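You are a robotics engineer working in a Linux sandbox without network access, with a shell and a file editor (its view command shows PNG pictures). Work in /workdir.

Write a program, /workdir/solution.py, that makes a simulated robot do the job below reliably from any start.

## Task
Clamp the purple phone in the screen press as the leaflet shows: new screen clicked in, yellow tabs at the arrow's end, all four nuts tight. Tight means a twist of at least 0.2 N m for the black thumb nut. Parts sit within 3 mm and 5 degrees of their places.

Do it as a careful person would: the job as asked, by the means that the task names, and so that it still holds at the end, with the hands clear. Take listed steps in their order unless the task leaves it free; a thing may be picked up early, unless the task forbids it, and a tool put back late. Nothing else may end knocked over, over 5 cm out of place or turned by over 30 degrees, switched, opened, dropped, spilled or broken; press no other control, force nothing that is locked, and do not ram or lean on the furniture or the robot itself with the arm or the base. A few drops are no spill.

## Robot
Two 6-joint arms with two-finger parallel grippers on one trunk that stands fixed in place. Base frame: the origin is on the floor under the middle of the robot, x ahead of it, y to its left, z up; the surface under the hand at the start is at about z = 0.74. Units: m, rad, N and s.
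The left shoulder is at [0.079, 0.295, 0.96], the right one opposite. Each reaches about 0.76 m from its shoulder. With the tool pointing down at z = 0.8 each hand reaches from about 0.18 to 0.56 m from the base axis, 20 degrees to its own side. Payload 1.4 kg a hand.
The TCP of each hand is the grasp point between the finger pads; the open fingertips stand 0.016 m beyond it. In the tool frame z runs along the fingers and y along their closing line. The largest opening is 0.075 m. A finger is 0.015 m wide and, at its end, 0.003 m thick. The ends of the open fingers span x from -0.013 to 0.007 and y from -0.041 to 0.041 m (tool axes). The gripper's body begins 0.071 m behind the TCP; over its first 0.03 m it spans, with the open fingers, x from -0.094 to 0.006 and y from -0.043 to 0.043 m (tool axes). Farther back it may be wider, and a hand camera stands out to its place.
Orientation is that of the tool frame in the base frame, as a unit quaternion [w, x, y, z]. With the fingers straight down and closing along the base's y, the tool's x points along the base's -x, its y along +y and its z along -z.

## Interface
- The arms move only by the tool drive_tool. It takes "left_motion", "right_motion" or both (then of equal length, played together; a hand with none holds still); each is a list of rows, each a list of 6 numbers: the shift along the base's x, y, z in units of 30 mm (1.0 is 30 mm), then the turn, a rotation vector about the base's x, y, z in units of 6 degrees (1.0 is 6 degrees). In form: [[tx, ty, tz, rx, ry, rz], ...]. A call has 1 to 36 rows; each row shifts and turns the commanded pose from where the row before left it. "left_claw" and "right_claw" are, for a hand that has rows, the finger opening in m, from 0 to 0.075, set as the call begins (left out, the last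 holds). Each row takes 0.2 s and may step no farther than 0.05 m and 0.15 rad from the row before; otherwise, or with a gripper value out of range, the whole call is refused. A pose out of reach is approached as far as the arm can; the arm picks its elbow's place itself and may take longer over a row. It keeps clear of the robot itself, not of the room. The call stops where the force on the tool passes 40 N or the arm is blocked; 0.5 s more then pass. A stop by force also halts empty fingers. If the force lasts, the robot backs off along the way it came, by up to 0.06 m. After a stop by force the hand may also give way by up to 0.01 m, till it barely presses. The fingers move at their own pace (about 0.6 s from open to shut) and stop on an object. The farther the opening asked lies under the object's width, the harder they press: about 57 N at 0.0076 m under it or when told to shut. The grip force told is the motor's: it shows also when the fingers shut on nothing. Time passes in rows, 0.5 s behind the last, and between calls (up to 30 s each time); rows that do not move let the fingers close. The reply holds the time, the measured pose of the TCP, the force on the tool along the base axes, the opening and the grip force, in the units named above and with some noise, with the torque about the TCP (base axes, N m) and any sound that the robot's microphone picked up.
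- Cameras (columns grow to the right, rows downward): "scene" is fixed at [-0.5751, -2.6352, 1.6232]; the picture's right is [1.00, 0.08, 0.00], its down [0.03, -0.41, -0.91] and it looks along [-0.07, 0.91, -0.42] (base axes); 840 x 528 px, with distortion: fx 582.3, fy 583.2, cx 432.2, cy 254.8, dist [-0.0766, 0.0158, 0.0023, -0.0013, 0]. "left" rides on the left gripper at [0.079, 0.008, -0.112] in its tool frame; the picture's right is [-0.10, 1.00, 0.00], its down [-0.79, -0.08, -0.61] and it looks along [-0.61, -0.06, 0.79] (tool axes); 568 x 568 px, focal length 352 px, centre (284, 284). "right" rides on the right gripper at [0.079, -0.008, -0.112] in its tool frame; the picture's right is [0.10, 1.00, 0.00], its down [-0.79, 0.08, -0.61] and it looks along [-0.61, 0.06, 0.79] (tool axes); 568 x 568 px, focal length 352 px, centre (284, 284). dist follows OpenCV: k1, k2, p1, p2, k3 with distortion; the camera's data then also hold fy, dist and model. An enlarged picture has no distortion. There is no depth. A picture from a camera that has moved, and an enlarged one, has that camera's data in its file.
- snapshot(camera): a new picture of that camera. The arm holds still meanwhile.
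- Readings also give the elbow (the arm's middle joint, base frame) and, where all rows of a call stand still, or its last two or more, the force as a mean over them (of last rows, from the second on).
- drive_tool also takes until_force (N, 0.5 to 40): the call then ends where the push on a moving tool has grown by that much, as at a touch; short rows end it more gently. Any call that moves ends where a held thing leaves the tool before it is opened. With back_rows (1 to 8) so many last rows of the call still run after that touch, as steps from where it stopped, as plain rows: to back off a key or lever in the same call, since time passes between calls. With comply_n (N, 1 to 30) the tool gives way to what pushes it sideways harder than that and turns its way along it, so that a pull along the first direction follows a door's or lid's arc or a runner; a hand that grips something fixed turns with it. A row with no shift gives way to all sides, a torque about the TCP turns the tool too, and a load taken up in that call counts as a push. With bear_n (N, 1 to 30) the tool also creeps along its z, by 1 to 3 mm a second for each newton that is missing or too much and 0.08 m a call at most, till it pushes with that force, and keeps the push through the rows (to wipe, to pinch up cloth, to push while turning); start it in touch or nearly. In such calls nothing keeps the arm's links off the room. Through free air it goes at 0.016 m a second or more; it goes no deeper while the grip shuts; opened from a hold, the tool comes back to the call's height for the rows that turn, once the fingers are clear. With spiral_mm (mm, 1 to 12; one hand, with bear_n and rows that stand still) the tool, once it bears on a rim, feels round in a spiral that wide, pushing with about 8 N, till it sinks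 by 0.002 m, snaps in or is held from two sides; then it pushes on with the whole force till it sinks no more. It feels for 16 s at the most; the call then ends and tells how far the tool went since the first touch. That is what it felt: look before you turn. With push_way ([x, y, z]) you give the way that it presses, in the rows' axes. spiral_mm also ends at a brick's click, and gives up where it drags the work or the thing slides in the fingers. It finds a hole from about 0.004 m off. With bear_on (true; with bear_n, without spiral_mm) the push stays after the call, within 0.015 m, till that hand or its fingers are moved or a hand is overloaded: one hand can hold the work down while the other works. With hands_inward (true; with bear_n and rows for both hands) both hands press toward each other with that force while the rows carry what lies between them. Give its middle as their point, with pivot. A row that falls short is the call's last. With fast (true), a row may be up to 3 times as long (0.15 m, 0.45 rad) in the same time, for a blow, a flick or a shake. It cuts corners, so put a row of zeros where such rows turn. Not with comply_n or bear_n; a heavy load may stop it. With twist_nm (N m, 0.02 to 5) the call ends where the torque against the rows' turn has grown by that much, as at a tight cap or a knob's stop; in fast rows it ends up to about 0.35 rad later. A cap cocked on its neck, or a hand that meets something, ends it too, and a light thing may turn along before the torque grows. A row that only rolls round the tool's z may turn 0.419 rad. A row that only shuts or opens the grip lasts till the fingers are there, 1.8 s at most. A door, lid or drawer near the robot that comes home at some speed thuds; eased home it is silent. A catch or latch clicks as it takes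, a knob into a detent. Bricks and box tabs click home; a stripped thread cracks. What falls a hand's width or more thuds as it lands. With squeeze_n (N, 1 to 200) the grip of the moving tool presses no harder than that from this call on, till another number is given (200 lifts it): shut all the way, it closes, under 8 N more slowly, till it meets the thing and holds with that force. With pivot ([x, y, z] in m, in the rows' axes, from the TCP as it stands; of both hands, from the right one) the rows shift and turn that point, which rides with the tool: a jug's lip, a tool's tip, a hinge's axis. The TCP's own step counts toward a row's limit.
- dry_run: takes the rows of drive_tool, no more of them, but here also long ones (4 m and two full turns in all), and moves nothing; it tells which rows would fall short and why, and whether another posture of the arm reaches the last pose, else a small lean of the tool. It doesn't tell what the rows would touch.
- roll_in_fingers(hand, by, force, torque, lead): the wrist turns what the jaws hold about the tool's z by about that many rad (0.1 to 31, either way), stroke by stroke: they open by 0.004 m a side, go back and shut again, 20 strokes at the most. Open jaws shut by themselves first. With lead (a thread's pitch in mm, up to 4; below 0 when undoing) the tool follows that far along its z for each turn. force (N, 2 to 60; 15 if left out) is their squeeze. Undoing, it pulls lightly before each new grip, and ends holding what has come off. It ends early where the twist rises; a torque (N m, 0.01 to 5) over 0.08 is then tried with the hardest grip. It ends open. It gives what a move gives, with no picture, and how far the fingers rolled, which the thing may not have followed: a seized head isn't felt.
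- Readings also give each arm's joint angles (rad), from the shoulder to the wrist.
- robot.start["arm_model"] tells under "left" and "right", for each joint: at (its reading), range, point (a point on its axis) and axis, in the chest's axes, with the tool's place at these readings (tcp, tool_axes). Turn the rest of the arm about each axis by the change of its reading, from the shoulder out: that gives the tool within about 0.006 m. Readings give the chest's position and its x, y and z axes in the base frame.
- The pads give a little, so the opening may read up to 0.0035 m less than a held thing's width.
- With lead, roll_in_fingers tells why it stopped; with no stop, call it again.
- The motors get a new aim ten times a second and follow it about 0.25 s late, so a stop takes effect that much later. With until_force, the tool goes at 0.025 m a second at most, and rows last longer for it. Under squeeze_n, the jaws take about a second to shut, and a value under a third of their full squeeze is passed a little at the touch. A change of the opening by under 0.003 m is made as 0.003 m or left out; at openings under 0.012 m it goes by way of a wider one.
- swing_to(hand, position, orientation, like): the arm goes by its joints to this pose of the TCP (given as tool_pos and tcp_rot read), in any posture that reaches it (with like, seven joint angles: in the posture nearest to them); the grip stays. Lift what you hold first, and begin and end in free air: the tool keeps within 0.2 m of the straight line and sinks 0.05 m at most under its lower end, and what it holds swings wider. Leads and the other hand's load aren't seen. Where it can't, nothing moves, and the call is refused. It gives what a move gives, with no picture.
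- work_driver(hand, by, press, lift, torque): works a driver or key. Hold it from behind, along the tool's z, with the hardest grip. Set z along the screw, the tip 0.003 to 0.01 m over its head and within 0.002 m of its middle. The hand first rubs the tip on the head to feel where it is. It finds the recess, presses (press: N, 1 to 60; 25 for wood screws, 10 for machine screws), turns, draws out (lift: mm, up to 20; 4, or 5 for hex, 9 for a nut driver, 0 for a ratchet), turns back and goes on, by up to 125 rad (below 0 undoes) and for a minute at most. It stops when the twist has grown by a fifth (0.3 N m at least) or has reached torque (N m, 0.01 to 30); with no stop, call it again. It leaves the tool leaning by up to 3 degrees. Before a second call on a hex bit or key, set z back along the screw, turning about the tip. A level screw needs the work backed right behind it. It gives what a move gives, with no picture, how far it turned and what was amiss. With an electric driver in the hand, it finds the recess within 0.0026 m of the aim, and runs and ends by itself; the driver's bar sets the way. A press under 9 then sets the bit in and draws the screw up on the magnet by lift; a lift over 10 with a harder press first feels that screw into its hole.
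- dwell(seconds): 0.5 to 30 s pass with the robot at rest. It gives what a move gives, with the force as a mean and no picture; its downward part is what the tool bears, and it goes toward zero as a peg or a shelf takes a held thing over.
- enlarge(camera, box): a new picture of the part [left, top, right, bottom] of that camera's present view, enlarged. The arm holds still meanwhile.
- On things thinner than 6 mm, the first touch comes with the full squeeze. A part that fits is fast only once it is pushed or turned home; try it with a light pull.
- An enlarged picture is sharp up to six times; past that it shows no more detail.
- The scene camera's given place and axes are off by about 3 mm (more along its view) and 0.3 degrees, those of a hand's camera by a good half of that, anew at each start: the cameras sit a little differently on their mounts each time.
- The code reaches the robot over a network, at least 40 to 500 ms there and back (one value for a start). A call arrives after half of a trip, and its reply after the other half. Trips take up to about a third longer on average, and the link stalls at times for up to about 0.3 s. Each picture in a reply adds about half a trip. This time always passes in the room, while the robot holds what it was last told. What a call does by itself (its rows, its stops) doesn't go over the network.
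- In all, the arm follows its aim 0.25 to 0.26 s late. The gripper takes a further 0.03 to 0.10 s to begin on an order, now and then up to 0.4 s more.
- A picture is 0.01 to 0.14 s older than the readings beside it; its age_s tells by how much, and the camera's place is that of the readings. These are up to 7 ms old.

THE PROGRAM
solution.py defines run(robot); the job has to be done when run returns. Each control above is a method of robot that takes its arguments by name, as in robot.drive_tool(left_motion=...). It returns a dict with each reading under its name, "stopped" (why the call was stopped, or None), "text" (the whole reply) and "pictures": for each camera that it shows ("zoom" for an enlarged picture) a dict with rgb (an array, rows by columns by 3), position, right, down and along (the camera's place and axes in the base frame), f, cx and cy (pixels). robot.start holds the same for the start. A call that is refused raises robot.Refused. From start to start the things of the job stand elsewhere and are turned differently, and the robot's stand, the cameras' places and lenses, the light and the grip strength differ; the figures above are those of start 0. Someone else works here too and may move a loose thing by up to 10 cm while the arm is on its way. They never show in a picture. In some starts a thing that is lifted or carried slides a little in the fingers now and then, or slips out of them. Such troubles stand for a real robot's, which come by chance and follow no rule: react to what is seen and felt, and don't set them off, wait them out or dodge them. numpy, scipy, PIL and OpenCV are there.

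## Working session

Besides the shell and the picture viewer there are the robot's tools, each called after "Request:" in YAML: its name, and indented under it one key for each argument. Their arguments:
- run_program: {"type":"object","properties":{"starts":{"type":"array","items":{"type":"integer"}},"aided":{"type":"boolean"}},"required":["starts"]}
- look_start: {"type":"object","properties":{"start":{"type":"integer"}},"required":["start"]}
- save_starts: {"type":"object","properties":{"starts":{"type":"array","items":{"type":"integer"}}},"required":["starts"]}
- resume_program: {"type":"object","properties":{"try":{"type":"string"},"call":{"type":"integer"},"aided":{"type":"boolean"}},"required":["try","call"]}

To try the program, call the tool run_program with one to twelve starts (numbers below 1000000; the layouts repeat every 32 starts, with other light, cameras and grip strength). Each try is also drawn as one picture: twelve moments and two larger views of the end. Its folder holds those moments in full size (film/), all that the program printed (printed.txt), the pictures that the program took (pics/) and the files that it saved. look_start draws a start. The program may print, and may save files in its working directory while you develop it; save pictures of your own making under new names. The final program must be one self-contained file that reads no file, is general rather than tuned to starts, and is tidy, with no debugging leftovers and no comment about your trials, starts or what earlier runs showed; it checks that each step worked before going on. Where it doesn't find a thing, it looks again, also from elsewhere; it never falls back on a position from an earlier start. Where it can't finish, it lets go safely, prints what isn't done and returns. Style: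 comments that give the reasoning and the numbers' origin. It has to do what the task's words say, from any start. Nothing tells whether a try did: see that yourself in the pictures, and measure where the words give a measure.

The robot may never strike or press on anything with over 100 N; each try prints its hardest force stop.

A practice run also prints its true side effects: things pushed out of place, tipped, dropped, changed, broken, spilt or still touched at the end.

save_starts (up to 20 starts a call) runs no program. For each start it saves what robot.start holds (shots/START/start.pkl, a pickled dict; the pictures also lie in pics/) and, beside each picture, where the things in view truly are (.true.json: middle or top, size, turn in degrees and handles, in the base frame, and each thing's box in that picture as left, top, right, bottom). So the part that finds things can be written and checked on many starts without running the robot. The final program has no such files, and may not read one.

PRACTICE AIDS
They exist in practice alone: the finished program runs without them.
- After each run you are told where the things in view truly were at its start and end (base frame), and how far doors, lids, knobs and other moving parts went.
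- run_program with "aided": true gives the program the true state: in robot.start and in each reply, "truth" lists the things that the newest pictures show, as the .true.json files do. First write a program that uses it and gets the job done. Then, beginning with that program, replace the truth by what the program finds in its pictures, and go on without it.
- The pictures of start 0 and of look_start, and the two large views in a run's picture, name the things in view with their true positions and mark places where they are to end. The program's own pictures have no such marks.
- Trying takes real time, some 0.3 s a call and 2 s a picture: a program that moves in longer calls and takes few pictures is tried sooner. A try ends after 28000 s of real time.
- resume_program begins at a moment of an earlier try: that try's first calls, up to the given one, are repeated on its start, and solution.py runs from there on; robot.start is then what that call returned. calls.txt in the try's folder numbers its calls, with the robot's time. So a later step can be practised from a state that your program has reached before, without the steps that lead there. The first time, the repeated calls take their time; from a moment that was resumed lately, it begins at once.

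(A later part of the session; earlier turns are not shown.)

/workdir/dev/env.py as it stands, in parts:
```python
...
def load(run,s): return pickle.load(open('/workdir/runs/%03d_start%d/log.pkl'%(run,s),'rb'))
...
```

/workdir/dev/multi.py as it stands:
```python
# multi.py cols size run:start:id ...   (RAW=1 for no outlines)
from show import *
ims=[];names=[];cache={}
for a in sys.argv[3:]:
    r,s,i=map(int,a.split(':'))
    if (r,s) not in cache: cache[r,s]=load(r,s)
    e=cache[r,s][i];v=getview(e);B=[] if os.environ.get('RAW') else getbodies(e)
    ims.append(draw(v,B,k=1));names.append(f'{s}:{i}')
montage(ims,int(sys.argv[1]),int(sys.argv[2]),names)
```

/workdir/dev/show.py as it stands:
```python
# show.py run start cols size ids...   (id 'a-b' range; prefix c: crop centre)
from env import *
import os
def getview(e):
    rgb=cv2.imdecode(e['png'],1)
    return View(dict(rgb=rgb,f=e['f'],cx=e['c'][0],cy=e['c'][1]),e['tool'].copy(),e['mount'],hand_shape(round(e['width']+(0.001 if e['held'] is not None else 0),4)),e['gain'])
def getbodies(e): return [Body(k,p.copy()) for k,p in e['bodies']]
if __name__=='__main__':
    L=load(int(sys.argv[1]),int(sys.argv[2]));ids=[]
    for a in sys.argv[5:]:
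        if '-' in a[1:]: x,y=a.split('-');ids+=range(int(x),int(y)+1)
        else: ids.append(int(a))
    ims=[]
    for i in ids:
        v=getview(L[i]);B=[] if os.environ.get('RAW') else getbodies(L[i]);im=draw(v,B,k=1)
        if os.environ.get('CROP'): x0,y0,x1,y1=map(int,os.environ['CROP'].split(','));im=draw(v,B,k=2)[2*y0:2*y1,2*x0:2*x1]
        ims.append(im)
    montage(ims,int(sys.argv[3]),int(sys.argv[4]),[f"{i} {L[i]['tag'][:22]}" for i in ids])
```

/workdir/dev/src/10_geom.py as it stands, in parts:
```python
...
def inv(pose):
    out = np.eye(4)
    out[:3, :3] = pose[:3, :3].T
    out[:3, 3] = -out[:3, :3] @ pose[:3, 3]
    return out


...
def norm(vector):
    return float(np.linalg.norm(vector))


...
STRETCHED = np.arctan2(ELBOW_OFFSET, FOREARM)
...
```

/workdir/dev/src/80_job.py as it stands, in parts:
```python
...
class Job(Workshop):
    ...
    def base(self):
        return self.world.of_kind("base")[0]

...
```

```bash
cd /workdir/runs; cat > ../dev/seg.sh <<'EOF'
#!/bin/bash
# seg.sh dir firstcall lastcall : compact log between two calls
awk -v a=$2 -v b=$3 '{ if (match($0,/call [0-9]+/)) c=substr($0,RSTART+5,RLENGTH-5)+0; if (c>=a && c<=b) print }' /workdir/runs/$1/v.txt | sed -E 's/ +/ /g; s/\[ /[/g; s/ t [0-9]+ glance<glance//; s/pic //; s/0\.([0-9]{2})\b/.\1/g; s/stopped stopped//' | tr '\n' '|' | sed -E 's/\| \[/\n[/g; s/\| ?/; /g' | cut -c1-${4:-330}
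echo
EOF
chmod +x ../dev/seg.sh; ../dev/seg.sh 028_start1 216 262
```

```text
 call 216 drive_tool stopped ['heard: snap']; click True; == saved click at call 217; plan pad left 1.5 yaw 180 pitch -0 lean 0 tip [5. -0. 0.5] to [573.5 261.5 770.6]
[66 call 219]; tool [-0.4 -0.3 -0.9 -0.1 0.1 -0. ] pad:.99; call 220 drive_tool  in row 8 (left hand): the force on the tool passed its limit at 40 N (the readings []; settle left [2.5 4.2 -14. -0. -0.3 -0.1] F [-2.6 -2.1 -1.7]
[67 call 221]; tool [0.7 0.1 2.1 0.1 -0.2 -0. ] pad:.97; call 223 drive_tool  in row 11 (left hand): the force on the tool passed its limit at 40 N (the reading []; settle left [-2.1 -1.2 -4.1 -0.3 0.5 -0.1] F [6.4 1.7 1.4]; call 224 drive_tool  in row 1 (left hand): the force on the tool passed its limit at 40 N (the readings [
[68 call 226]; tool [0. 0. 0. 0. 0. 0.] held .88 [1.1 -0. -1.1 -0.2 -0.8 -0.3]; take pad True
[69 call 230]; tool [1.2 0.5 1.3 -0. -0.3 0.1] base:.78 stop:.72 held .88 [0. -0. 0. 0. 0. 0.]; settle left [-0.5 0.6 -1.3 0.2 -0. 0.1] F [-1.4 0.9 -1.5]
[70 call 234]; tool [0.5 -1. -0.2 -0.1 -0.1 -0.1] base:.71 stop:.63 stop:.85 held .92 [0. -0. 0. -0. 0. 0.]; misfit pad [0.7 -1.4] [0. -0.6 -1.4 0. -0.1 0.1]
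[71 call 236]; tool [0.7 0.3 1.2 -0.1 -0.2 0.1] base:.72 stop:.79 held .96 [-0. -0. -0. 0. -0. 0.]; misfit pad [1.5 5.8] [1.2 -0.9 5.2 -0.5 -0.2 0. ]
[72 call 240]; tool [0.7 0.5 0.1 -0. -0.1 0. ] base:.79 stop:.73 held .88 [0. -0. 0. 0. 0. 0.]; settle left [-0.2 -0.6 0.2 0.1 -0.1 -0.2] F [-5.9 0. 0.2]
[73 call 244]; tool [0.9 -0.4 0.3 -0.1 -0.2 0. ] base:.80 stop:.66 stop:.53 held .90 [0. -0. 0. 0. 0. 0.]; misfit pad [1.5 0.8] [0.9 -1.1 0.5 -0.1 -0.3 -0.1]; settle left [1.6 -0.8 1.7 -0. 0. 0. ] F [0.1 0.4 0.4]
[74 call 248]; tool [0.7 -0.3 0.5 -0.1 -0.2 -0.1] base:.75 stop:.68 held .92 [0. -0. 0. 0. 0. 0.]; misfit pad [2.7 2.4] [2.3 -1. 2.2 -0.1 -0.2 -0.1]; settle left [-0.8 -0. -0.2 -0.1 0. -0.1] F [5.9 0.1 -1.4]
[75 call 250]; tool [-0.2 -0.3 -0.4 -0.1 0.1 -0. ] base:.79 stop:.70 stop:.50 held .92 [0. -0. 0. 0. 0. 0.]; misfit pad [1.3 -0.5] [-1.2 -0.5 -0.6 -0.1 0.1 -0. ]; settle left [-1.7 0.5 -0.8 0. 0.3 -0.2] F [6.9 -0.1 -0.4]
[76 call 254]; tool [0.6 -0.3 -0.3 -0.1 -0.1 0. ] base:.84 stop:.72 held .92 [0. -0. 0. 0. 0. 0.]; misfit pad [1.1 -1. ] [-1.1 0.2 -1.1 -0.1 0.2 -0.1]
[77 call 256]; tool [0.7 0.2 1.1 -0.1 -0.2 0. ] base:.78 stop:.65 held .94 [-0. -0. -0. 0. -0. 0.]; misfit pad [1. 5.7] [0.9 -0.2 4.8 -0.8 -0.2 0. ]
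[78 call 260]; tool [0.4 0.2 -0.5 -0. -0. 0. ] base:.75 stop:.77 held .90 [0. -0. 0. 0. 0. 0.]; settle left [0. -0.1 0.1 -0. 0.1 -0.1] F [2.6 -0.2 0.2]; 
```

```bash
cd /workdir/dev; python3 multi.py 4 400 28:1:66 28:1:67 28:1:70 28:1:71; ./seg.sh 028_start3 198 262 250 | grep -E "misfit|plan|put" | head -12
```

```text
[66 call 218]; tool [0.1 -0.4 -0.3 -0. 0. -0. ] base:.75 held .86 [0. 0. -0. -0. 0. 0.]; misfit plate [0.6 -0.6] [-0.4 -0.2 -0.7 -0. 0.1 -0.1]
[67 call 220]; tool [0.2 -0.1 0.1 -0. -0. -0. ] base:.80 held .98 [0. -0.1 -0.6 -0.1 -1.5 0.2]; misfit plate [1.2 5.6] [0.1 -0.9 4. -0.6 1.2 -0.3]
[69 call 228]; tool [0.3 -0. 0.2 0. -0. -0. ] base:.71 held 1.00 [0. -0. 0. -0. 0. 0.]; misfit plate [1.6 1.1] [-0.8 1.3 1. 0.2 -0.1 0.1]
[70 call 230]; tool [-0.6 -0.1 -0.5 -0.1 0. 0.1] base:.78 held .99 [-0.3 -0. 0.2 -0.1 -1.6 0.1]; misfit plate [1. 4.6] [-0.2 0.9 3.2 0.1 1.2 -0. ]
[72 call 238]; tool [-0.2 0.7 0.6 0.1 -0. 0.1] base:.68 held 1.00 [-0. 0. -0. -0. -0. 0.]; misfit plate [1.7 1.8] [-1.2 1.1 1.5 0.3 -0.2 0.1]
[73 call 240]; tool [-0.3 -0.2 -0.4 -0.1 0. 0. ] base:.75 held .98 [-0.3 0. 0.2 0. -1.4 0. ]; misfit plate [0.7 5. ] [0.3 -0.4 3.8 -0.3 1.1 -0.1]; put False
[75 call 249]; tool [0.3 0.6 0.4 0. -0.1 0.1] bar:.93 bar:1.00 held .95 [-0. -0. 0. 0. -0. -0.]; misfit plate [1.2 -1.2] [-0.7 0.9 -1.3 0. 0.3 -0.1]
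[76 call 251]; tool [-0. 0.6 0.2 0. -0. 0.1] bar:.91 held .94 [-0. -0. 0. 0. -0. -0.]; misfit plate [0.3 1.2] [0.1 0. 1.2 0. -0.1 -0.2]; put True; grip right 0.064 -> 0.0635 0.0 F [-2. 0.6 -0.4]; plan plate left 7.4 yaw 180 pitch 50 lean 0 tip [20. -
```

View /workdir/dev/v.png

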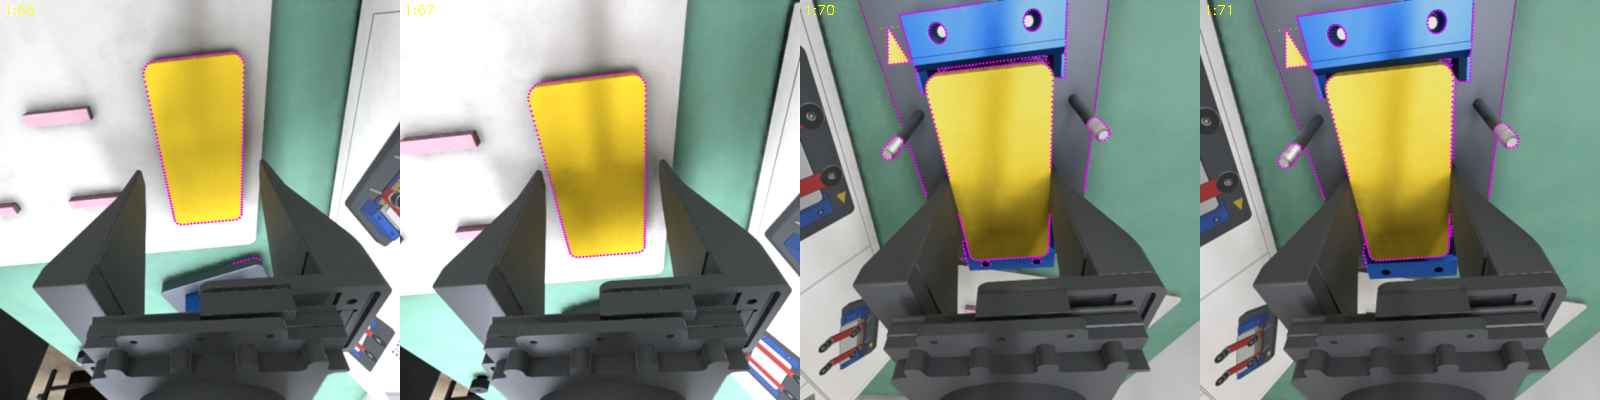

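```bash
cd /workdir/dev; cat > t21.py <<'EOF'
from show import *
for a in sys.argv[1:]:
    r,s,i=map(int,a.split(':'));e=load(r,s)[i];h=e['hand'];R=e['reply'];B=getbodies(e);base=[b for b in B if b.kind=='base'][0]
    print(a,'pos',np.array(R[h+'_tool_pos'])*1e3,'F',R[h+'_force'],'T',R[h+'_ft_torque'],'bend',round(R[h+'_joint angles'][3]-STRETCHED,2),'w',e['width'],R['stopped'],[l for l in R['text'].split('\n') if 'short' in l])
    print('     ',' '.join(f'{b.kind}{((inv(base.pose)@b.pose)[:3,3]*1e3).round(1)}' for b in B if norm((b.pose-base.pose)[:2,3])<.09 and b is not base))
EOF
python3 t21.py 28:1:66 28:1:67 28:1:70 28:1:71 28:1:77 28:3:67 28:3:73; grep -n -E "misfit|put" ../runs/028_start1/v.txt | awk '/put/{print prev; print} {prev=$0}' | cut -c1-120 | tail -22
```

```text
28:1:66 pos [582.3 503.  805.7] F [3.8, 0.5, -0.1] T [-0.05, -0.02, 0.06] bend 0.3 w 0.0701 None []
      phone[-0.4  1.6 21.9] screen[ 0.6  1.  27.7] stop[-68.6   0.8  15.4] stop[68.3  0.6 16. ]
28:1:67 pos [586.7 507.3 772.7] F [-2.6, -2.1, -1.7] T [0.02, 0.09, 0.05] bend 0.05 w 0.0701 stopped in row 8 (left hand): the force on the tool passed its limit at 40 N (the readings are from after the stop); the commanded pose is now the measured one []
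      phone[-0.4  1.6 21.9] screen[ 0.6  1.  27.7] stop[-68.6   0.8  15.4] stop[68.3  0.6 16. ]
28:1:70 pos [583.2 244.1 796.3] F [-1.4, 0.9, -1.5] T [-0.01, -0.01, 0.01] bend 0.68 w 0.0548 None []
      phone[-0.4  1.6 21.9] screen[ 0.6  1.  27.7] pad[-0.6  0.2 43. ] stop[-68.5   0.8  15.4] stop[68.3  0.5 16. ]
28:1:71 pos [584.2 243.1 787.8] F [6.1, 0.5, 5.4] T [0.05, 0.26, -0.05] bend 0.68 w 0.0548 None []
      phone[-0.4  1.6 21.9] screen[ 0.6  1.  27.7] pad[-1.2 -0.9 35.7] stop[-68.5   0.8  15.4] stop[68.3  0.5 16. ]
28:1:77 pos [584.  243.6 787.8] F [6.2, 0.2, 5.7] T [0.04, 0.3, 0.0] bend 0.68 w 0.0548 None []
      phone[-0.5  1.6 21.9] screen[ 0.6  1.  27.7] pad[-0.4 -0.8 35.3] stop[-68.5   0.7  15.5] stop[68.2  0.4 16. ]
28:3:67 pos [334.4 147.6 763.4] F [-3.0, -6.9, 2.4] T [0.09, 0.02, 0.03] bend 0.91 w 0.0565 None []
      phone[-0.2  0.4 22. ] screen[ 0.3 -0.2 27.6] pad[ 1.5 -0.4 30.7] stop[69.  -0.3 15.4] stop[-68.8   0.2  16. ]
28:3:73 pos [334.5 147.3 763.2] F [0.6, 1.6, 3.5] T [0.14, 0.39, 0.06] bend 0.96 w 0.0565 None []
      phone[-0.2  0.4 22. ] screen[ 0.3 -0.2 27.6] pad[ 1.5 -0.4 30.7] stop[69.  -0.3 15.4] stop[-68.8   0.2  16. ]
266:   misfit pad [2.2 6.4] [ 1.3 -1.8  5.3 -0.9 -0.4 -0. ]
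267:put False
276:   misfit pad [0.2 1. ] [-0.1 -0.   0.2 -0.7 -0.  -0. ]
277:put True
298:   misfit pad [1.8 3.1] [ 1.1 -1.3  2.8 -0.1 -0.2 -0. ]
299:put True
344:   misfit plate [2.8 6.6] [ 1.   2.6  5.9  0.6 -0.2  0.1]
345:put False
354:   misfit plate [1.1 1.3] [-0.1  1.   1.1  0.1  0.1  0.1]
355:put True
377:   misfit plate [1.4 2.2] [ 0.6  1.1  2.   0.1 -0.2 -0.1]
378:put True
445:   misfit plate [1.2 3. ] [ 1.  -0.6  2.7 -0.1 -0.3 -0. ]
446:put True
511:   misfit bar [1.9 6.7] [ 1.9  0.4  6.2  0.2 -0.5  0. ]
512:put False
521:   misfit bar [1.3 2.7] [ 0.7 -1.1  2.2 -0.5 -0.1 -0. ]
522:put True
569:   misfit bar [1.2 1.6] [ 1.1  0.4  1.6 -0.   0.   0.1]
570:put True
603:   misfit bar [0.6 0.5] [ 0.1 -0.6  0.3  0.1 -0.2  0. ]
604:put True
```

```bash
cd /workdir/dev; cat > puts.sh <<'EOF'
#!/bin/bash
# puts.sh dir first last: alignment history
awk -v a=$2 -v b=$3 '{ if (match($0,/call [0-9]+/)) c=substr($0,RSTART+5,RLENGTH-5)+0; if (c>=a && c<=b) print }' /workdir/runs/$1/v.txt | python3 -c "
import sys,re
o='';pic=''
for l in sys.stdin:
    l=re.sub(' +',' ',l.strip()).replace('[ ','[')
    if l.startswith('[pic'): pic=l.split()[1]
    elif l.startswith('misfit'): o+=' %s:'%pic+','.join(l.split('[')[2].split()[:3])
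    elif l.startswith('tool') and 'held' in l:
        v=[float(x) for x in l.split('[')[2].strip('] ').split()]
        if max(map(abs,v))>1: o+=' H(%s)'%','.join('%.1f'%x for x in v)
    elif l.startswith(('plan','put','sits','take','trouble','call','found','swivel')): o+='\n'+l[:110]
print(o)"
EOF
chmod +x puts.sh; ./puts.sh 028_start1 301 385; ./puts.sh 028_start10 263 345; ./puts.sh 028_start21 37 125;  ./puts.sh 028_start2 37 125; ./puts.sh 028_start24 124 215
```

```text
 90:1.,-0.1,0.2
sits pad True 0.98
plan plate X
plan plate right 3.7 yaw -0 pitch 30 lean 0 tip [0. 0. 4.] to [415. 175. 740.] H(-1.3,-0.0,-1.5,0.1,-0.5,-0.2)
take plate True 95:-1.,-2.6,-2.1 96:1.4,2.8,5.6 98:-1.9,-0.1,-1.9 99:0.2,1.5,4.6 101:-0.7,0.7,1. 102:1.,2.6,5.9
put False 104:-1.8,-0.4,-3.1 105:-0.1,1.,1.1
put True
plan plate X
plan plate right 4.2 yaw -0 pitch 40 lean 0 tip [0. 0. 4.7] to [415. 175. 740.] H(0.7,0.1,0.5,-0.1,1.4,0.1)
take plate True 110:-0.5,-2.5,-3.9 111:0.6,1.1,2.
put True
plan plate left 1.0 yaw -0 pitch 10 lean 0 tip [0. 0. 2.4] to [573.5 259.1 778.5]
 80:1.2,-0.1,0.3
sits plate True 0.99
plan bar left 0.0 yaw 180 pitch -0 lean 0 tip [0. 0. 1.5] to [494.5 260.7 788.6]
take bar True 85:1.1,-0.3,0. 86:0.7,0.4,-0.1 87:0.1,-0.,0.4 H(-1.7,-0.0,0.5,0.0,0.5,0.2) 88:0.6,-0.9,6.6 90:0.6,0.6,0.5 91:1.1,-0.7,0.7 92:0.2,-0.4,-0.1 H(-0.9,-0.1,-2.7,-0.0,-1.8,-0.1) 93:1.1,1.4,19.5 95:0.5,-0.7,-0. 96:-0.7,0.8,-0.5 97:1.8,-1.1,1.4 98:0.2,-0.3,0. 99:-0.1,-0.9,2.
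put True 100:0.1,-0.7,-0.1
sits bar True 0.91
plan bar left 0.0 yaw 180 pitch -0 lean 0 tip [0. 0. 1.5] to [427.7 289.1 788.6] H(-0.6,-0.0,-1.2,-0.0,0.2,-0.1)
take bar True

plan stop left 1.3 yaw -90 pitch 20 lean 0 tip [-4.8 0. 12.7] to [580.9 160.9 756.3]
take stop True 20:1.4,-2.1,2.3 21:-2.1,0.5,-3.3 22:-0.4,-1.4,-0.3 23:-0.1,0.8,0.1 24:-1.4,0.2,-2.9 24:-1.4,0.2,-2.9 26:-0.1,0.3,-0.6 27:2.6,-1.4,11.1 29:0.6,0.8,-0.2 30:0.8,0.1,1.5 31:0.9,-0.1,0.8 32:-0.9,0.9,-2. 33:3.,-0.8,4.7 33:3.,-0.8,4.7
put False 35:0.2,-0.3,0.4 36:-1.5,0.5,0.5
put True
plan stop left 2.8 yaw -90 pitch 20 lean 0 tip [-4.8 0. 12.7] to [581.1 159.3 756.4]

plan stop left 1.5 yaw 180 pitch -0 lean 0 tip [-4.8 0. 11. ] to [503.9 134.6 756.1]
take stop True H(-1.0,-0.0,3.7,-0.0,-3.7,-0.1) 20:-4.,-2.8,-2.2 21:1.,-2.6,-2. 22:3.8,-3.1,-3.5
call 67 drive_tool stopped stopped in row 11 (left hand): the force on the tool passed its limit at 40 N (the  H(-0.0,-0.7,-1.8,1.6,0.9,-1.0) 24:3.6,-0.1,4.2 25:2.9,-0.3,3.2 26:-0.3,1.2,-1.2 27:-1.6,1.8,-1.1 28:0.2,-0.,-0.7 29:0.9,0.,4.8 31:1.7,0.2,0.2 32:-0.6,0.6,-0.8 33:-0.6,-0.9,-0.3 34:0.8,-1.1,2. 35:2.9,-1.,3.2 35:2.9,-1.,3.2
put False 37:-0.2,0.2,-0.4
 42:-0.,0.1,-0.1
sits phone True 0.94
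plan screen left 2.6 yaw -0 pitch -0 lean 0 tip [-5. 0. -0.7] skew to [511.7 148.8 771.6]
take screen True 47:-0.1,1.1,-1. 48:0.,-0.3,0. 49:1.3,1.,1.5 H(1.2,0.6,-3.3,0.3,-2.5,1.4) 50:-0.2,1.,1.7 H(0.4,-0.2,-0.9,0.2,-3.6,0.1) 51:-0.1,0.4,0.7 H(0.3,0.4,0.0,-0.1,-3.6,-0.5) 52:0.2,-0.6,1.1 H(-0.4,-0.7,2.7,-1.0,1.8,0.5)
put False 56:-0.4,-0.4,-1. 57:0.5,0.5,1.8
put True
plan screen left 2.2 yaw -0 pitch -0 lean 0 tip [-5. 0. -0.7] to [510.7 149.5 771.5]
take screen True 62:1.3,-0.7,0.4 63:0.6,0.,0.7 64:-0.3,1.,-0.3 65:-1.9,0.6,-2.5
```

```bash
cd /workdir; ls dev dev/src 2>/dev/null; ls src 2>/dev/null; wc -l dev/src/* src/* 2>/dev/null; cat dev/build.sh
```

```text
dev:
base0.py
blob.py
build.sh
bundle.py
calib.py
camerr.py
collect_arm.py
d1.py
d10.py
d11.py
d2.py
d3.py
d4.py
d5.py
d6.py
d7.py
d8.py
d9.py
d_survey.py
dbg.py
ed.py
env.py
errdata.pkl
init.pkl
kin.py
kin0.py
layouts.png
layouts.py
lm.py
m.py
models0.py
multi.py
puts.sh
resume.sh
seg.sh
show.py
src
src_bak1
sum.sh
t1.py
t10.py
t11.py
t12.py
t13.py
t14.py
t15.py
t16.py
t17.py
t18.py
t19.py
t2.py
t20.py
t21.py
t3.py
t4.py
t5.py
t6.py
t7.py
t8.py
t9.py
truthworld.py
v.png
v1.png

dev/src:
10_geom.py
20_shapes.py
30_vision.py
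40_arm.py
50_world.py
55_find.py
57_map.py
60_plan.py
70_hands.py
80_job.py
  161 dev/src/10_geom.py
  131 dev/src/20_shapes.py
  254 dev/src/30_vision.py
  196 dev/src/40_arm.py
  101 dev/src/50_world.py
  165 dev/src/55_find.py
   69 dev/src/57_map.py
  223 dev/src/60_plan.py
  334 dev/src/70_hands.py
  337 dev/src/80_job.py
 1971 total
#!/bin/bash
# build.sh [extra files]: concatenate the sources (and test drivers) into solution.py
cd /workdir; cat dev/src/*.py "$@" > solution.py; python3 -m py_compile solution.py
```

```bash
cd /workdir/dev/src; cat 10_geom.py 20_shapes.py
```

```text
import re
from functools import lru_cache, partial
from itertools import product

import cv2
import numpy as np
from scipy.ndimage import gaussian_filter1d
from scipy.spatial import ConvexHull
from scipy.spatial.transform import Rotation

MM = 1e-3
DEG = np.pi / 180
UP = np.array([0.0, 0.0, 1.0])


# ---------------------------------------------------------------- poses (4 x 4 matrices)

def rot_x(a):
    c, s = np.cos(a), np.sin(a)
    return np.array([[1, 0, 0, 0], [0, c, -s, 0], [0, s, c, 0], [0, 0, 0, 1.0]])


def rot_y(a):
    c, s = np.cos(a), np.sin(a)
    return np.array([[c, 0, s, 0], [0, 1, 0, 0], [-s, 0, c, 0], [0, 0, 0, 1.0]])


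def rot_z(a):
    c, s = np.cos(a), np.sin(a)
    return np.array([[c, -s, 0, 0], [s, c, 0, 0], [0, 0, 1, 0], [0, 0, 0, 1.0]])


def shift(x=0.0, y=0.0, z=0.0):
    pose = np.eye(4)
    pose[:3, 3] = x, y, z
    return pose


def flat(x, y, z, yaw):
    """Pose of a thing that lies level."""
    return shift(x, y, z) @ rot_z(yaw)


def inv(pose):
    out = np.eye(4)
    out[:3, :3] = pose[:3, :3].T
    out[:3, 3] = -out[:3, :3] @ pose[:3, 3]
    return out


def apply(pose, points):
    return np.asarray(points, float) @ pose[:3, :3].T + pose[:3, 3]


def moved(pose, step):
    """The pose shifted by step[:3] and turned about its own origin by step[3:], in the outer axes."""
    out = pose.copy()
    out[:3, :3] = cv2.Rodrigues(np.array(step[3:], float))[0] @ pose[:3, :3]
    out[:3, 3] += step[:3]
    return out


def between(start, end):
    """The step that takes start to end: moved(start, step) == end."""
    turn = Rotation.from_matrix(end[:3, :3] @ start[:3, :3].T).as_rotvec()
    return np.r_[end[:3, 3] - start[:3, 3], turn]


def raised(pose, height):
    return shift(z=height) @ pose


def yaw_of(pose):
    return np.arctan2(pose[1, 0], pose[0, 0])


def tilt_of(pose):
    return np.arccos(np.clip(pose[2, 2], -1, 1))


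def wrap(angle):
    return (angle + np.pi) % (2 * np.pi) - np.pi


def norm(vector):
    return float(np.linalg.norm(vector))


def pointing(yaw, pitch=0.0, lean=0.0):
    """Tool axes: straight down, then leaned about its x, pitched about the closing line
    (above zero the camera's side dips) and turned about the vertical."""
    return rot_z(yaw) @ rot_y(-pitch) @ rot_x(lean) @ np.diag([-1.0, 1, -1, 1])


# ---------------------------------------------------------------- the arms' links
# Lengths and ranges are those of robot.start["arm_model"], turned to the upright posture.
# Joints: swivel, shoulder, elbow, wrist pitch, wrist yaw, roll; the right arm mirrors the left.

SIDE = {"left": 1, "right": -1}
UPPER_ARM, FOREARM, ELBOW_OFFSET = 0.264, 0.245, 0.06
WRIST, HAND, CRANK = 0.074, 0.1663, 0.044
STRETCHED = np.arctan2(ELBOW_OFFSET, FOREARM)
JOINT_LOW = np.array([-2.583, -1.536, -np.inf, -1.536, 0.035, -2.059])
JOINT_HIGH = np.array([3.019, 2.059, 3.054, 1.536, 3.107, 2.059])


def swivel_axis(hand):
    return np.array([0.06, 0.3 * SIDE[hand], 0.96])


def link_frames(hand, q):
    """The frame behind each joint, and last the tool's."""
    side = SIDE[hand]
    steps = [shift(*swivel_axis(hand)) @ rot_z(-side * q[0]),
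             shift(0.02) @ rot_y(q[1]),
             shift(z=UPPER_ARM) @ rot_y(q[2]),
             shift(-ELBOW_OFFSET, 0, FOREARM) @ rot_y(q[3]),
             shift(z=WRIST) @ rot_x(-side * (q[4] - np.pi / 2)),
             rot_z(-side * q[5]),
             shift(CRANK, 0, HAND)]
    frames = steps[:1]
    for step in steps[1:]:
        frames.append(frames[-1] @ step)
    return frames


def forward(hand, q):
    return link_frames(hand, q)[-1]


def inverse(hand, pose):
    """Joint angles (elbow up) for a tool pose; out of reach the elbow comes out bent backwards."""
    side = SIDE[hand]
    wrist = apply(pose, [-CRANK, 0, -HAND]) - swivel_axis(hand)
    swivel = np.arctan2(wrist[1], wrist[0])
    m = rot_z(-swivel) @ pose
    pitch = np.arctan2(m[0, 2], m[2, 2]) % (2 * np.pi)
    out = np.hypot(wrist[0], wrist[1]) - 0.02 - WRIST * np.sin(pitch)
    up = wrist[2] - WRIST * np.cos(pitch)
    lower = np.hypot(ELBOW_OFFSET, FOREARM)
    cosine = (out ** 2 + up ** 2 - UPPER_ARM ** 2 - lower ** 2) / (2 * UPPER_ARM * lower)
    bend = np.arccos(max(cosine, -1)) if cosine <= 1 else -np.sqrt(2 * (cosine - 1))
    shoulder = np.arctan2(out, up) - np.arctan2(lower * np.sin(bend), UPPER_ARM + lower * np.cos(bend))
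    return np.array([-side * swivel, shoulder, bend + STRETCHED, pitch - shoulder - bend - STRETCHED,
                     np.pi / 2 + side * np.arcsin(np.clip(m[1, 2], -1, 1)), -side * np.arctan2(m[1, 0], m[1, 1])])


def room(q):
    """Room to the nearest joint limit in rad. The arm stops 0.13 rad short of full stretch,
    and the room there is counted in length: 0.1 stands for 15 mm of reach."""
    bend = q[2] - STRETCHED
    return min(np.min(q - JOINT_LOW), np.min(JOINT_HIGH - q), 0.43 * (bend * abs(bend) - 0.13 ** 2))


def gravity_torques(hand, q):
    """Rough load (N m) on shoulder, elbow and wrist pitch; the links bend in step with it."""
    frames = link_frames(hand, q)
    masses = [(1, [0, 0, 0.13], 1.5), (2, [-0.05, 0, 0.12], 1.0), (3, [0, 0, 0.05], 0.45), (5, [0, 0, 0.07], 1.1)]
    outward = frames[0][:3, 0]
    return np.array([sum(9.8 * mass * outward @ (apply(frames[link], centre) - frames[joint][:3, 3])
                         for link, centre, mass in masses if link >= joint) for joint in (1, 2, 3)])


# ---------------------------------------------------------------- shapes

class Piece:
    """A convex solid, or a flat mark on a top (1) or bottom (-1) face. Its outline is looked for
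    in the given colour."""

    def __init__(self, points_mm, colour=None, mark=0):
        self.points = np.array(points_mm, float) * MM
        self.colour, self.mark = colour, mark
        self.planes = None
        if not mark:
            planes = ConvexHull(self.points).equations
            self.planes = planes[np.unique(planes.round(5), axis=0, return_index=True)[1]]


def rounded(length, width, radius, z, x=0.0, y=0.0):
    """Outline of a rectangle with round corners at height z."""
    points = []
    for quarter, (sx, sy) in enumerate([(1, 1), (-1, 1), (-1, -1), (1, -1)]):
        for a in np.linspace(quarter, quarter + 1, 5 if radius else 1) * np.pi / 2:
            points.append([x + sx * (length / 2 - radius) + radius * np.cos(a),
                           y + sy * (width / 2 - radius) + radius * np.sin(a), z])
    return points


def slab(length, width, radius, bottom, top, x=0.0, y=0.0):
    return rounded(length, width, radius, bottom, x, y) + rounded(length, width, radius, top, x, y)


def circle(diameter, z, x=0.0, y=0.0, corners=24):
    return [[x + diameter / 2 * np.cos(a), y + diameter / 2 * np.sin(a), z]
            for a in np.arange(corners) * 2 * np.pi / corners]


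def rod(diameter, bottom, top, x=0.0, y=0.0, corners=24):
    return circle(diameter, bottom, x, y, corners) + circle(diameter, top, x, y, corners)


QUADRANTS = [(1, 1), (-1, -1), (1, -1), (-1, 1)]

# All sizes are in mm, measured by fitting these shapes to enlarged hand-camera pictures. Each origin
# is the middle of the underside. The arrow and the yellow tabs lie towards -x, a stop's wings towards +x.
TABLE = 0.74
PLATE_TOP, BED_TOP, STUD_TOP = 16.0, 22.0, 70.0
PIN_X, STUD_X, STUD_Y, STOP_HOLE_X = 76.0, 36.0, 46.0, -7.6
NUT_HEAD, NUT_TOP = 6.7, 17.0


def bevelled(length, width, radius, height, bevel):
    return (slab(length, width, radius, bevel, height - bevel)
            + slab(length - 2 * bevel, width - 2 * bevel, radius - bevel, 0, height))


SHAPES = {
    "base": [Piece(slab(109.6, 47.7, 4, PLATE_TOP, BED_TOP - 0.4), "red"),
             Piece([[-80.5, -49.2, PLATE_TOP], [-64.1, -55.4, PLATE_TOP], [-64.1, -43, PLATE_TOP]], "yellow", mark=1),
             Piece(slab(200, 120, 7.6, 0, 14.8)),
             Piece(rounded(199.4, 119.1, 7.5, 15), "grey", mark=1),
             Piece(rounded(200, 120, 7.6, 2.7), "dark", mark=1)]
    + [Piece(rod(5.9, 56.6, STUD_TOP - 1.7, i * STUD_X, j * STUD_Y, 16) + circle(4.2, STUD_TOP, i * STUD_X, j * STUD_Y, 16),
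             "steel") for i, j in QUADRANTS]
    + [Piece(rod(5.6, PLATE_TOP, 56.2, i * STUD_X, j * STUD_Y, 8)) for i, j in QUADRANTS]
    + [Piece(rod(5, PLATE_TOP, 27.3, i * PIN_X, j * 20, 8)) for i, j in QUADRANTS],
    "stop": [Piece([[x, y, z] for y in (-34, 34) for x, z in [(-15.5, 0), (-15.5, 26), (3.3, 26), (5.9, 23.3), (5.9, 0)]],
                   "blue")]
    + [Piece([[x, s * y, z] for x in (5.9, 15.5) for y, z in [(29.6, 0), (29.6, 23), (32.5, 26), (34, 26), (34, 0)]],
             "blue") for s in (1, -1)]
    + [Piece(circle(7.3, 26, STOP_HOLE_X, y), "dark", mark=1) for y in (-20, 20)],
    "phone": [Piece(bevelled(124, 58, 8.6, 7, 0.9), "purple"),
              Piece(rounded(12.2, 25.2, 0, 7, -49.4), "yellow", mark=1),
              Piece(rounded(114.3, 50, 0, 7), "unpurple", mark=1)]
    + [Piece(slab(108, 0.8, 0, 5, 8, 0, y), "purple") for y in (-28.7, 28.7)]
    + [Piece(slab(0.8, 42, 0, 5, 8, x, 0), "purple") for x in (-61.7, 61.7)],
    "screen": [Piece(bevelled(120, 54.1, 6.2, 3, 0.8), "dark"),
               Piece(rounded(11.9, 25.2, 0, 2.9, -49.8), "yellow", mark=1)],
    "pad": [Piece(bevelled(122, 55.9, 5.9, 8, 0.5), "yellow")],
    "plate": [Piece(bevelled(123, 57, 6, 10, 0.5)), Piece(rounded(122.4, 56.4, 6, 10), "silver", mark=1)],
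    "bar": [Piece(slab(114, 19.8, 0, 0, 10), "red")]
    + [Piece(circle(7.2, 10, x), "dark", mark=1) for x in (-STUD_Y, STUD_Y)],
    "nut": [Piece(rod(26.2, NUT_HEAD, NUT_TOP, corners=36), "dark"), Piece(rod(15, 0, NUT_HEAD), "dark"),
            Piece(circle(6.6, NUT_TOP), "dark", mark=1), Piece(circle(6.6, 0), "dark", mark=-1)],
    "leaflet": [Piece([[x, y, z] for y in (-300, 300) for x, z in [(0, 0), (200, 0), (180, 265)]])],
}
# In the phone the screen's black edge runs into shadows, and only its tab is a safe mark.
INLAID_SCREEN = [Piece(SHAPES["screen"][0].points / MM), SHAPES["screen"][1]]
TWO_WAY = ("bar", "pad", "plate")   # these look and work the same when turned round

FINGERTIP = 16.0
# Cuts through a finger in the tool frame: z, x on the camera's side, x on the far side, thickness.
FINGER_CUTS = [(16, 5.0, -5.0, 1.6), (14, 6.0, -6.8, 2.8), (-12.6, 7.1, -26.1, 6.6), (-36, 8.2, -46, 15.1),
               (-54, 8.8, -68, 22)]

# A 45 mm case behind the lens, square to the camera's view.
CAMERA_CASE = Piece([[x, y, z] for y in (-32, 32) for x, z in [(59, -125), (97, -96), (119, -124), (81, -153)]])


@lru_cache(maxsize=None)
def hand_shape(opening):
    """Both fingers, their slides, the gripper's body and the camera, for an opening in m."""
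    half, pieces = opening / 2 / MM, []
    for s in (1, -1):
        cuts = [[[x, s * (half + y), z] for x in (near, far) for y in (0, thick)] for z, near, far, thick in FINGER_CUTS]
        pieces += [Piece(cuts[0] + cuts[1] + cuts[2], "dark"), Piece(cuts[2] + cuts[3], "dark"),
                   Piece(cuts[3] + cuts[4], "dark"), Piece(slab(103, 24, 0, -72, -51, -40.5, s * (half + 11)))]
    return pieces + [Piece(slab(104, 100, 0, -170, -60, -44)), CAMERA_CASE]


def solids(pieces, pose):
    """The convex pieces as they stand: corners, planes and the box round them."""
    back, out = inv(pose), []
    for piece in pieces:
        if not piece.mark:
            corners = apply(pose, piece.points)
            out.append((corners, piece.planes @ back, corners.min(0), corners.max(0)))
    return out


def gap(first, second, enough):
    """A lower bound for the distance between two lists of solids, followed up to enough."""
    least = enough
    if not first or not second:
        return least
    lows, highs = np.array([solid[2] for solid in second]), np.array([solid[3] for solid in second])
    for corners, planes, low, high in first:
        for k in np.flatnonzero(np.maximum(lows - high, low - highs).max(1) < least):
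            others, other_planes = second[k][:2]
            least = min(least, max((others @ planes[:, :3].T + planes[:, 3]).min(0).max(),
                                   (corners @ other_planes[:, :3].T + other_planes[:, 3]).min(0).max()))
    return least
```

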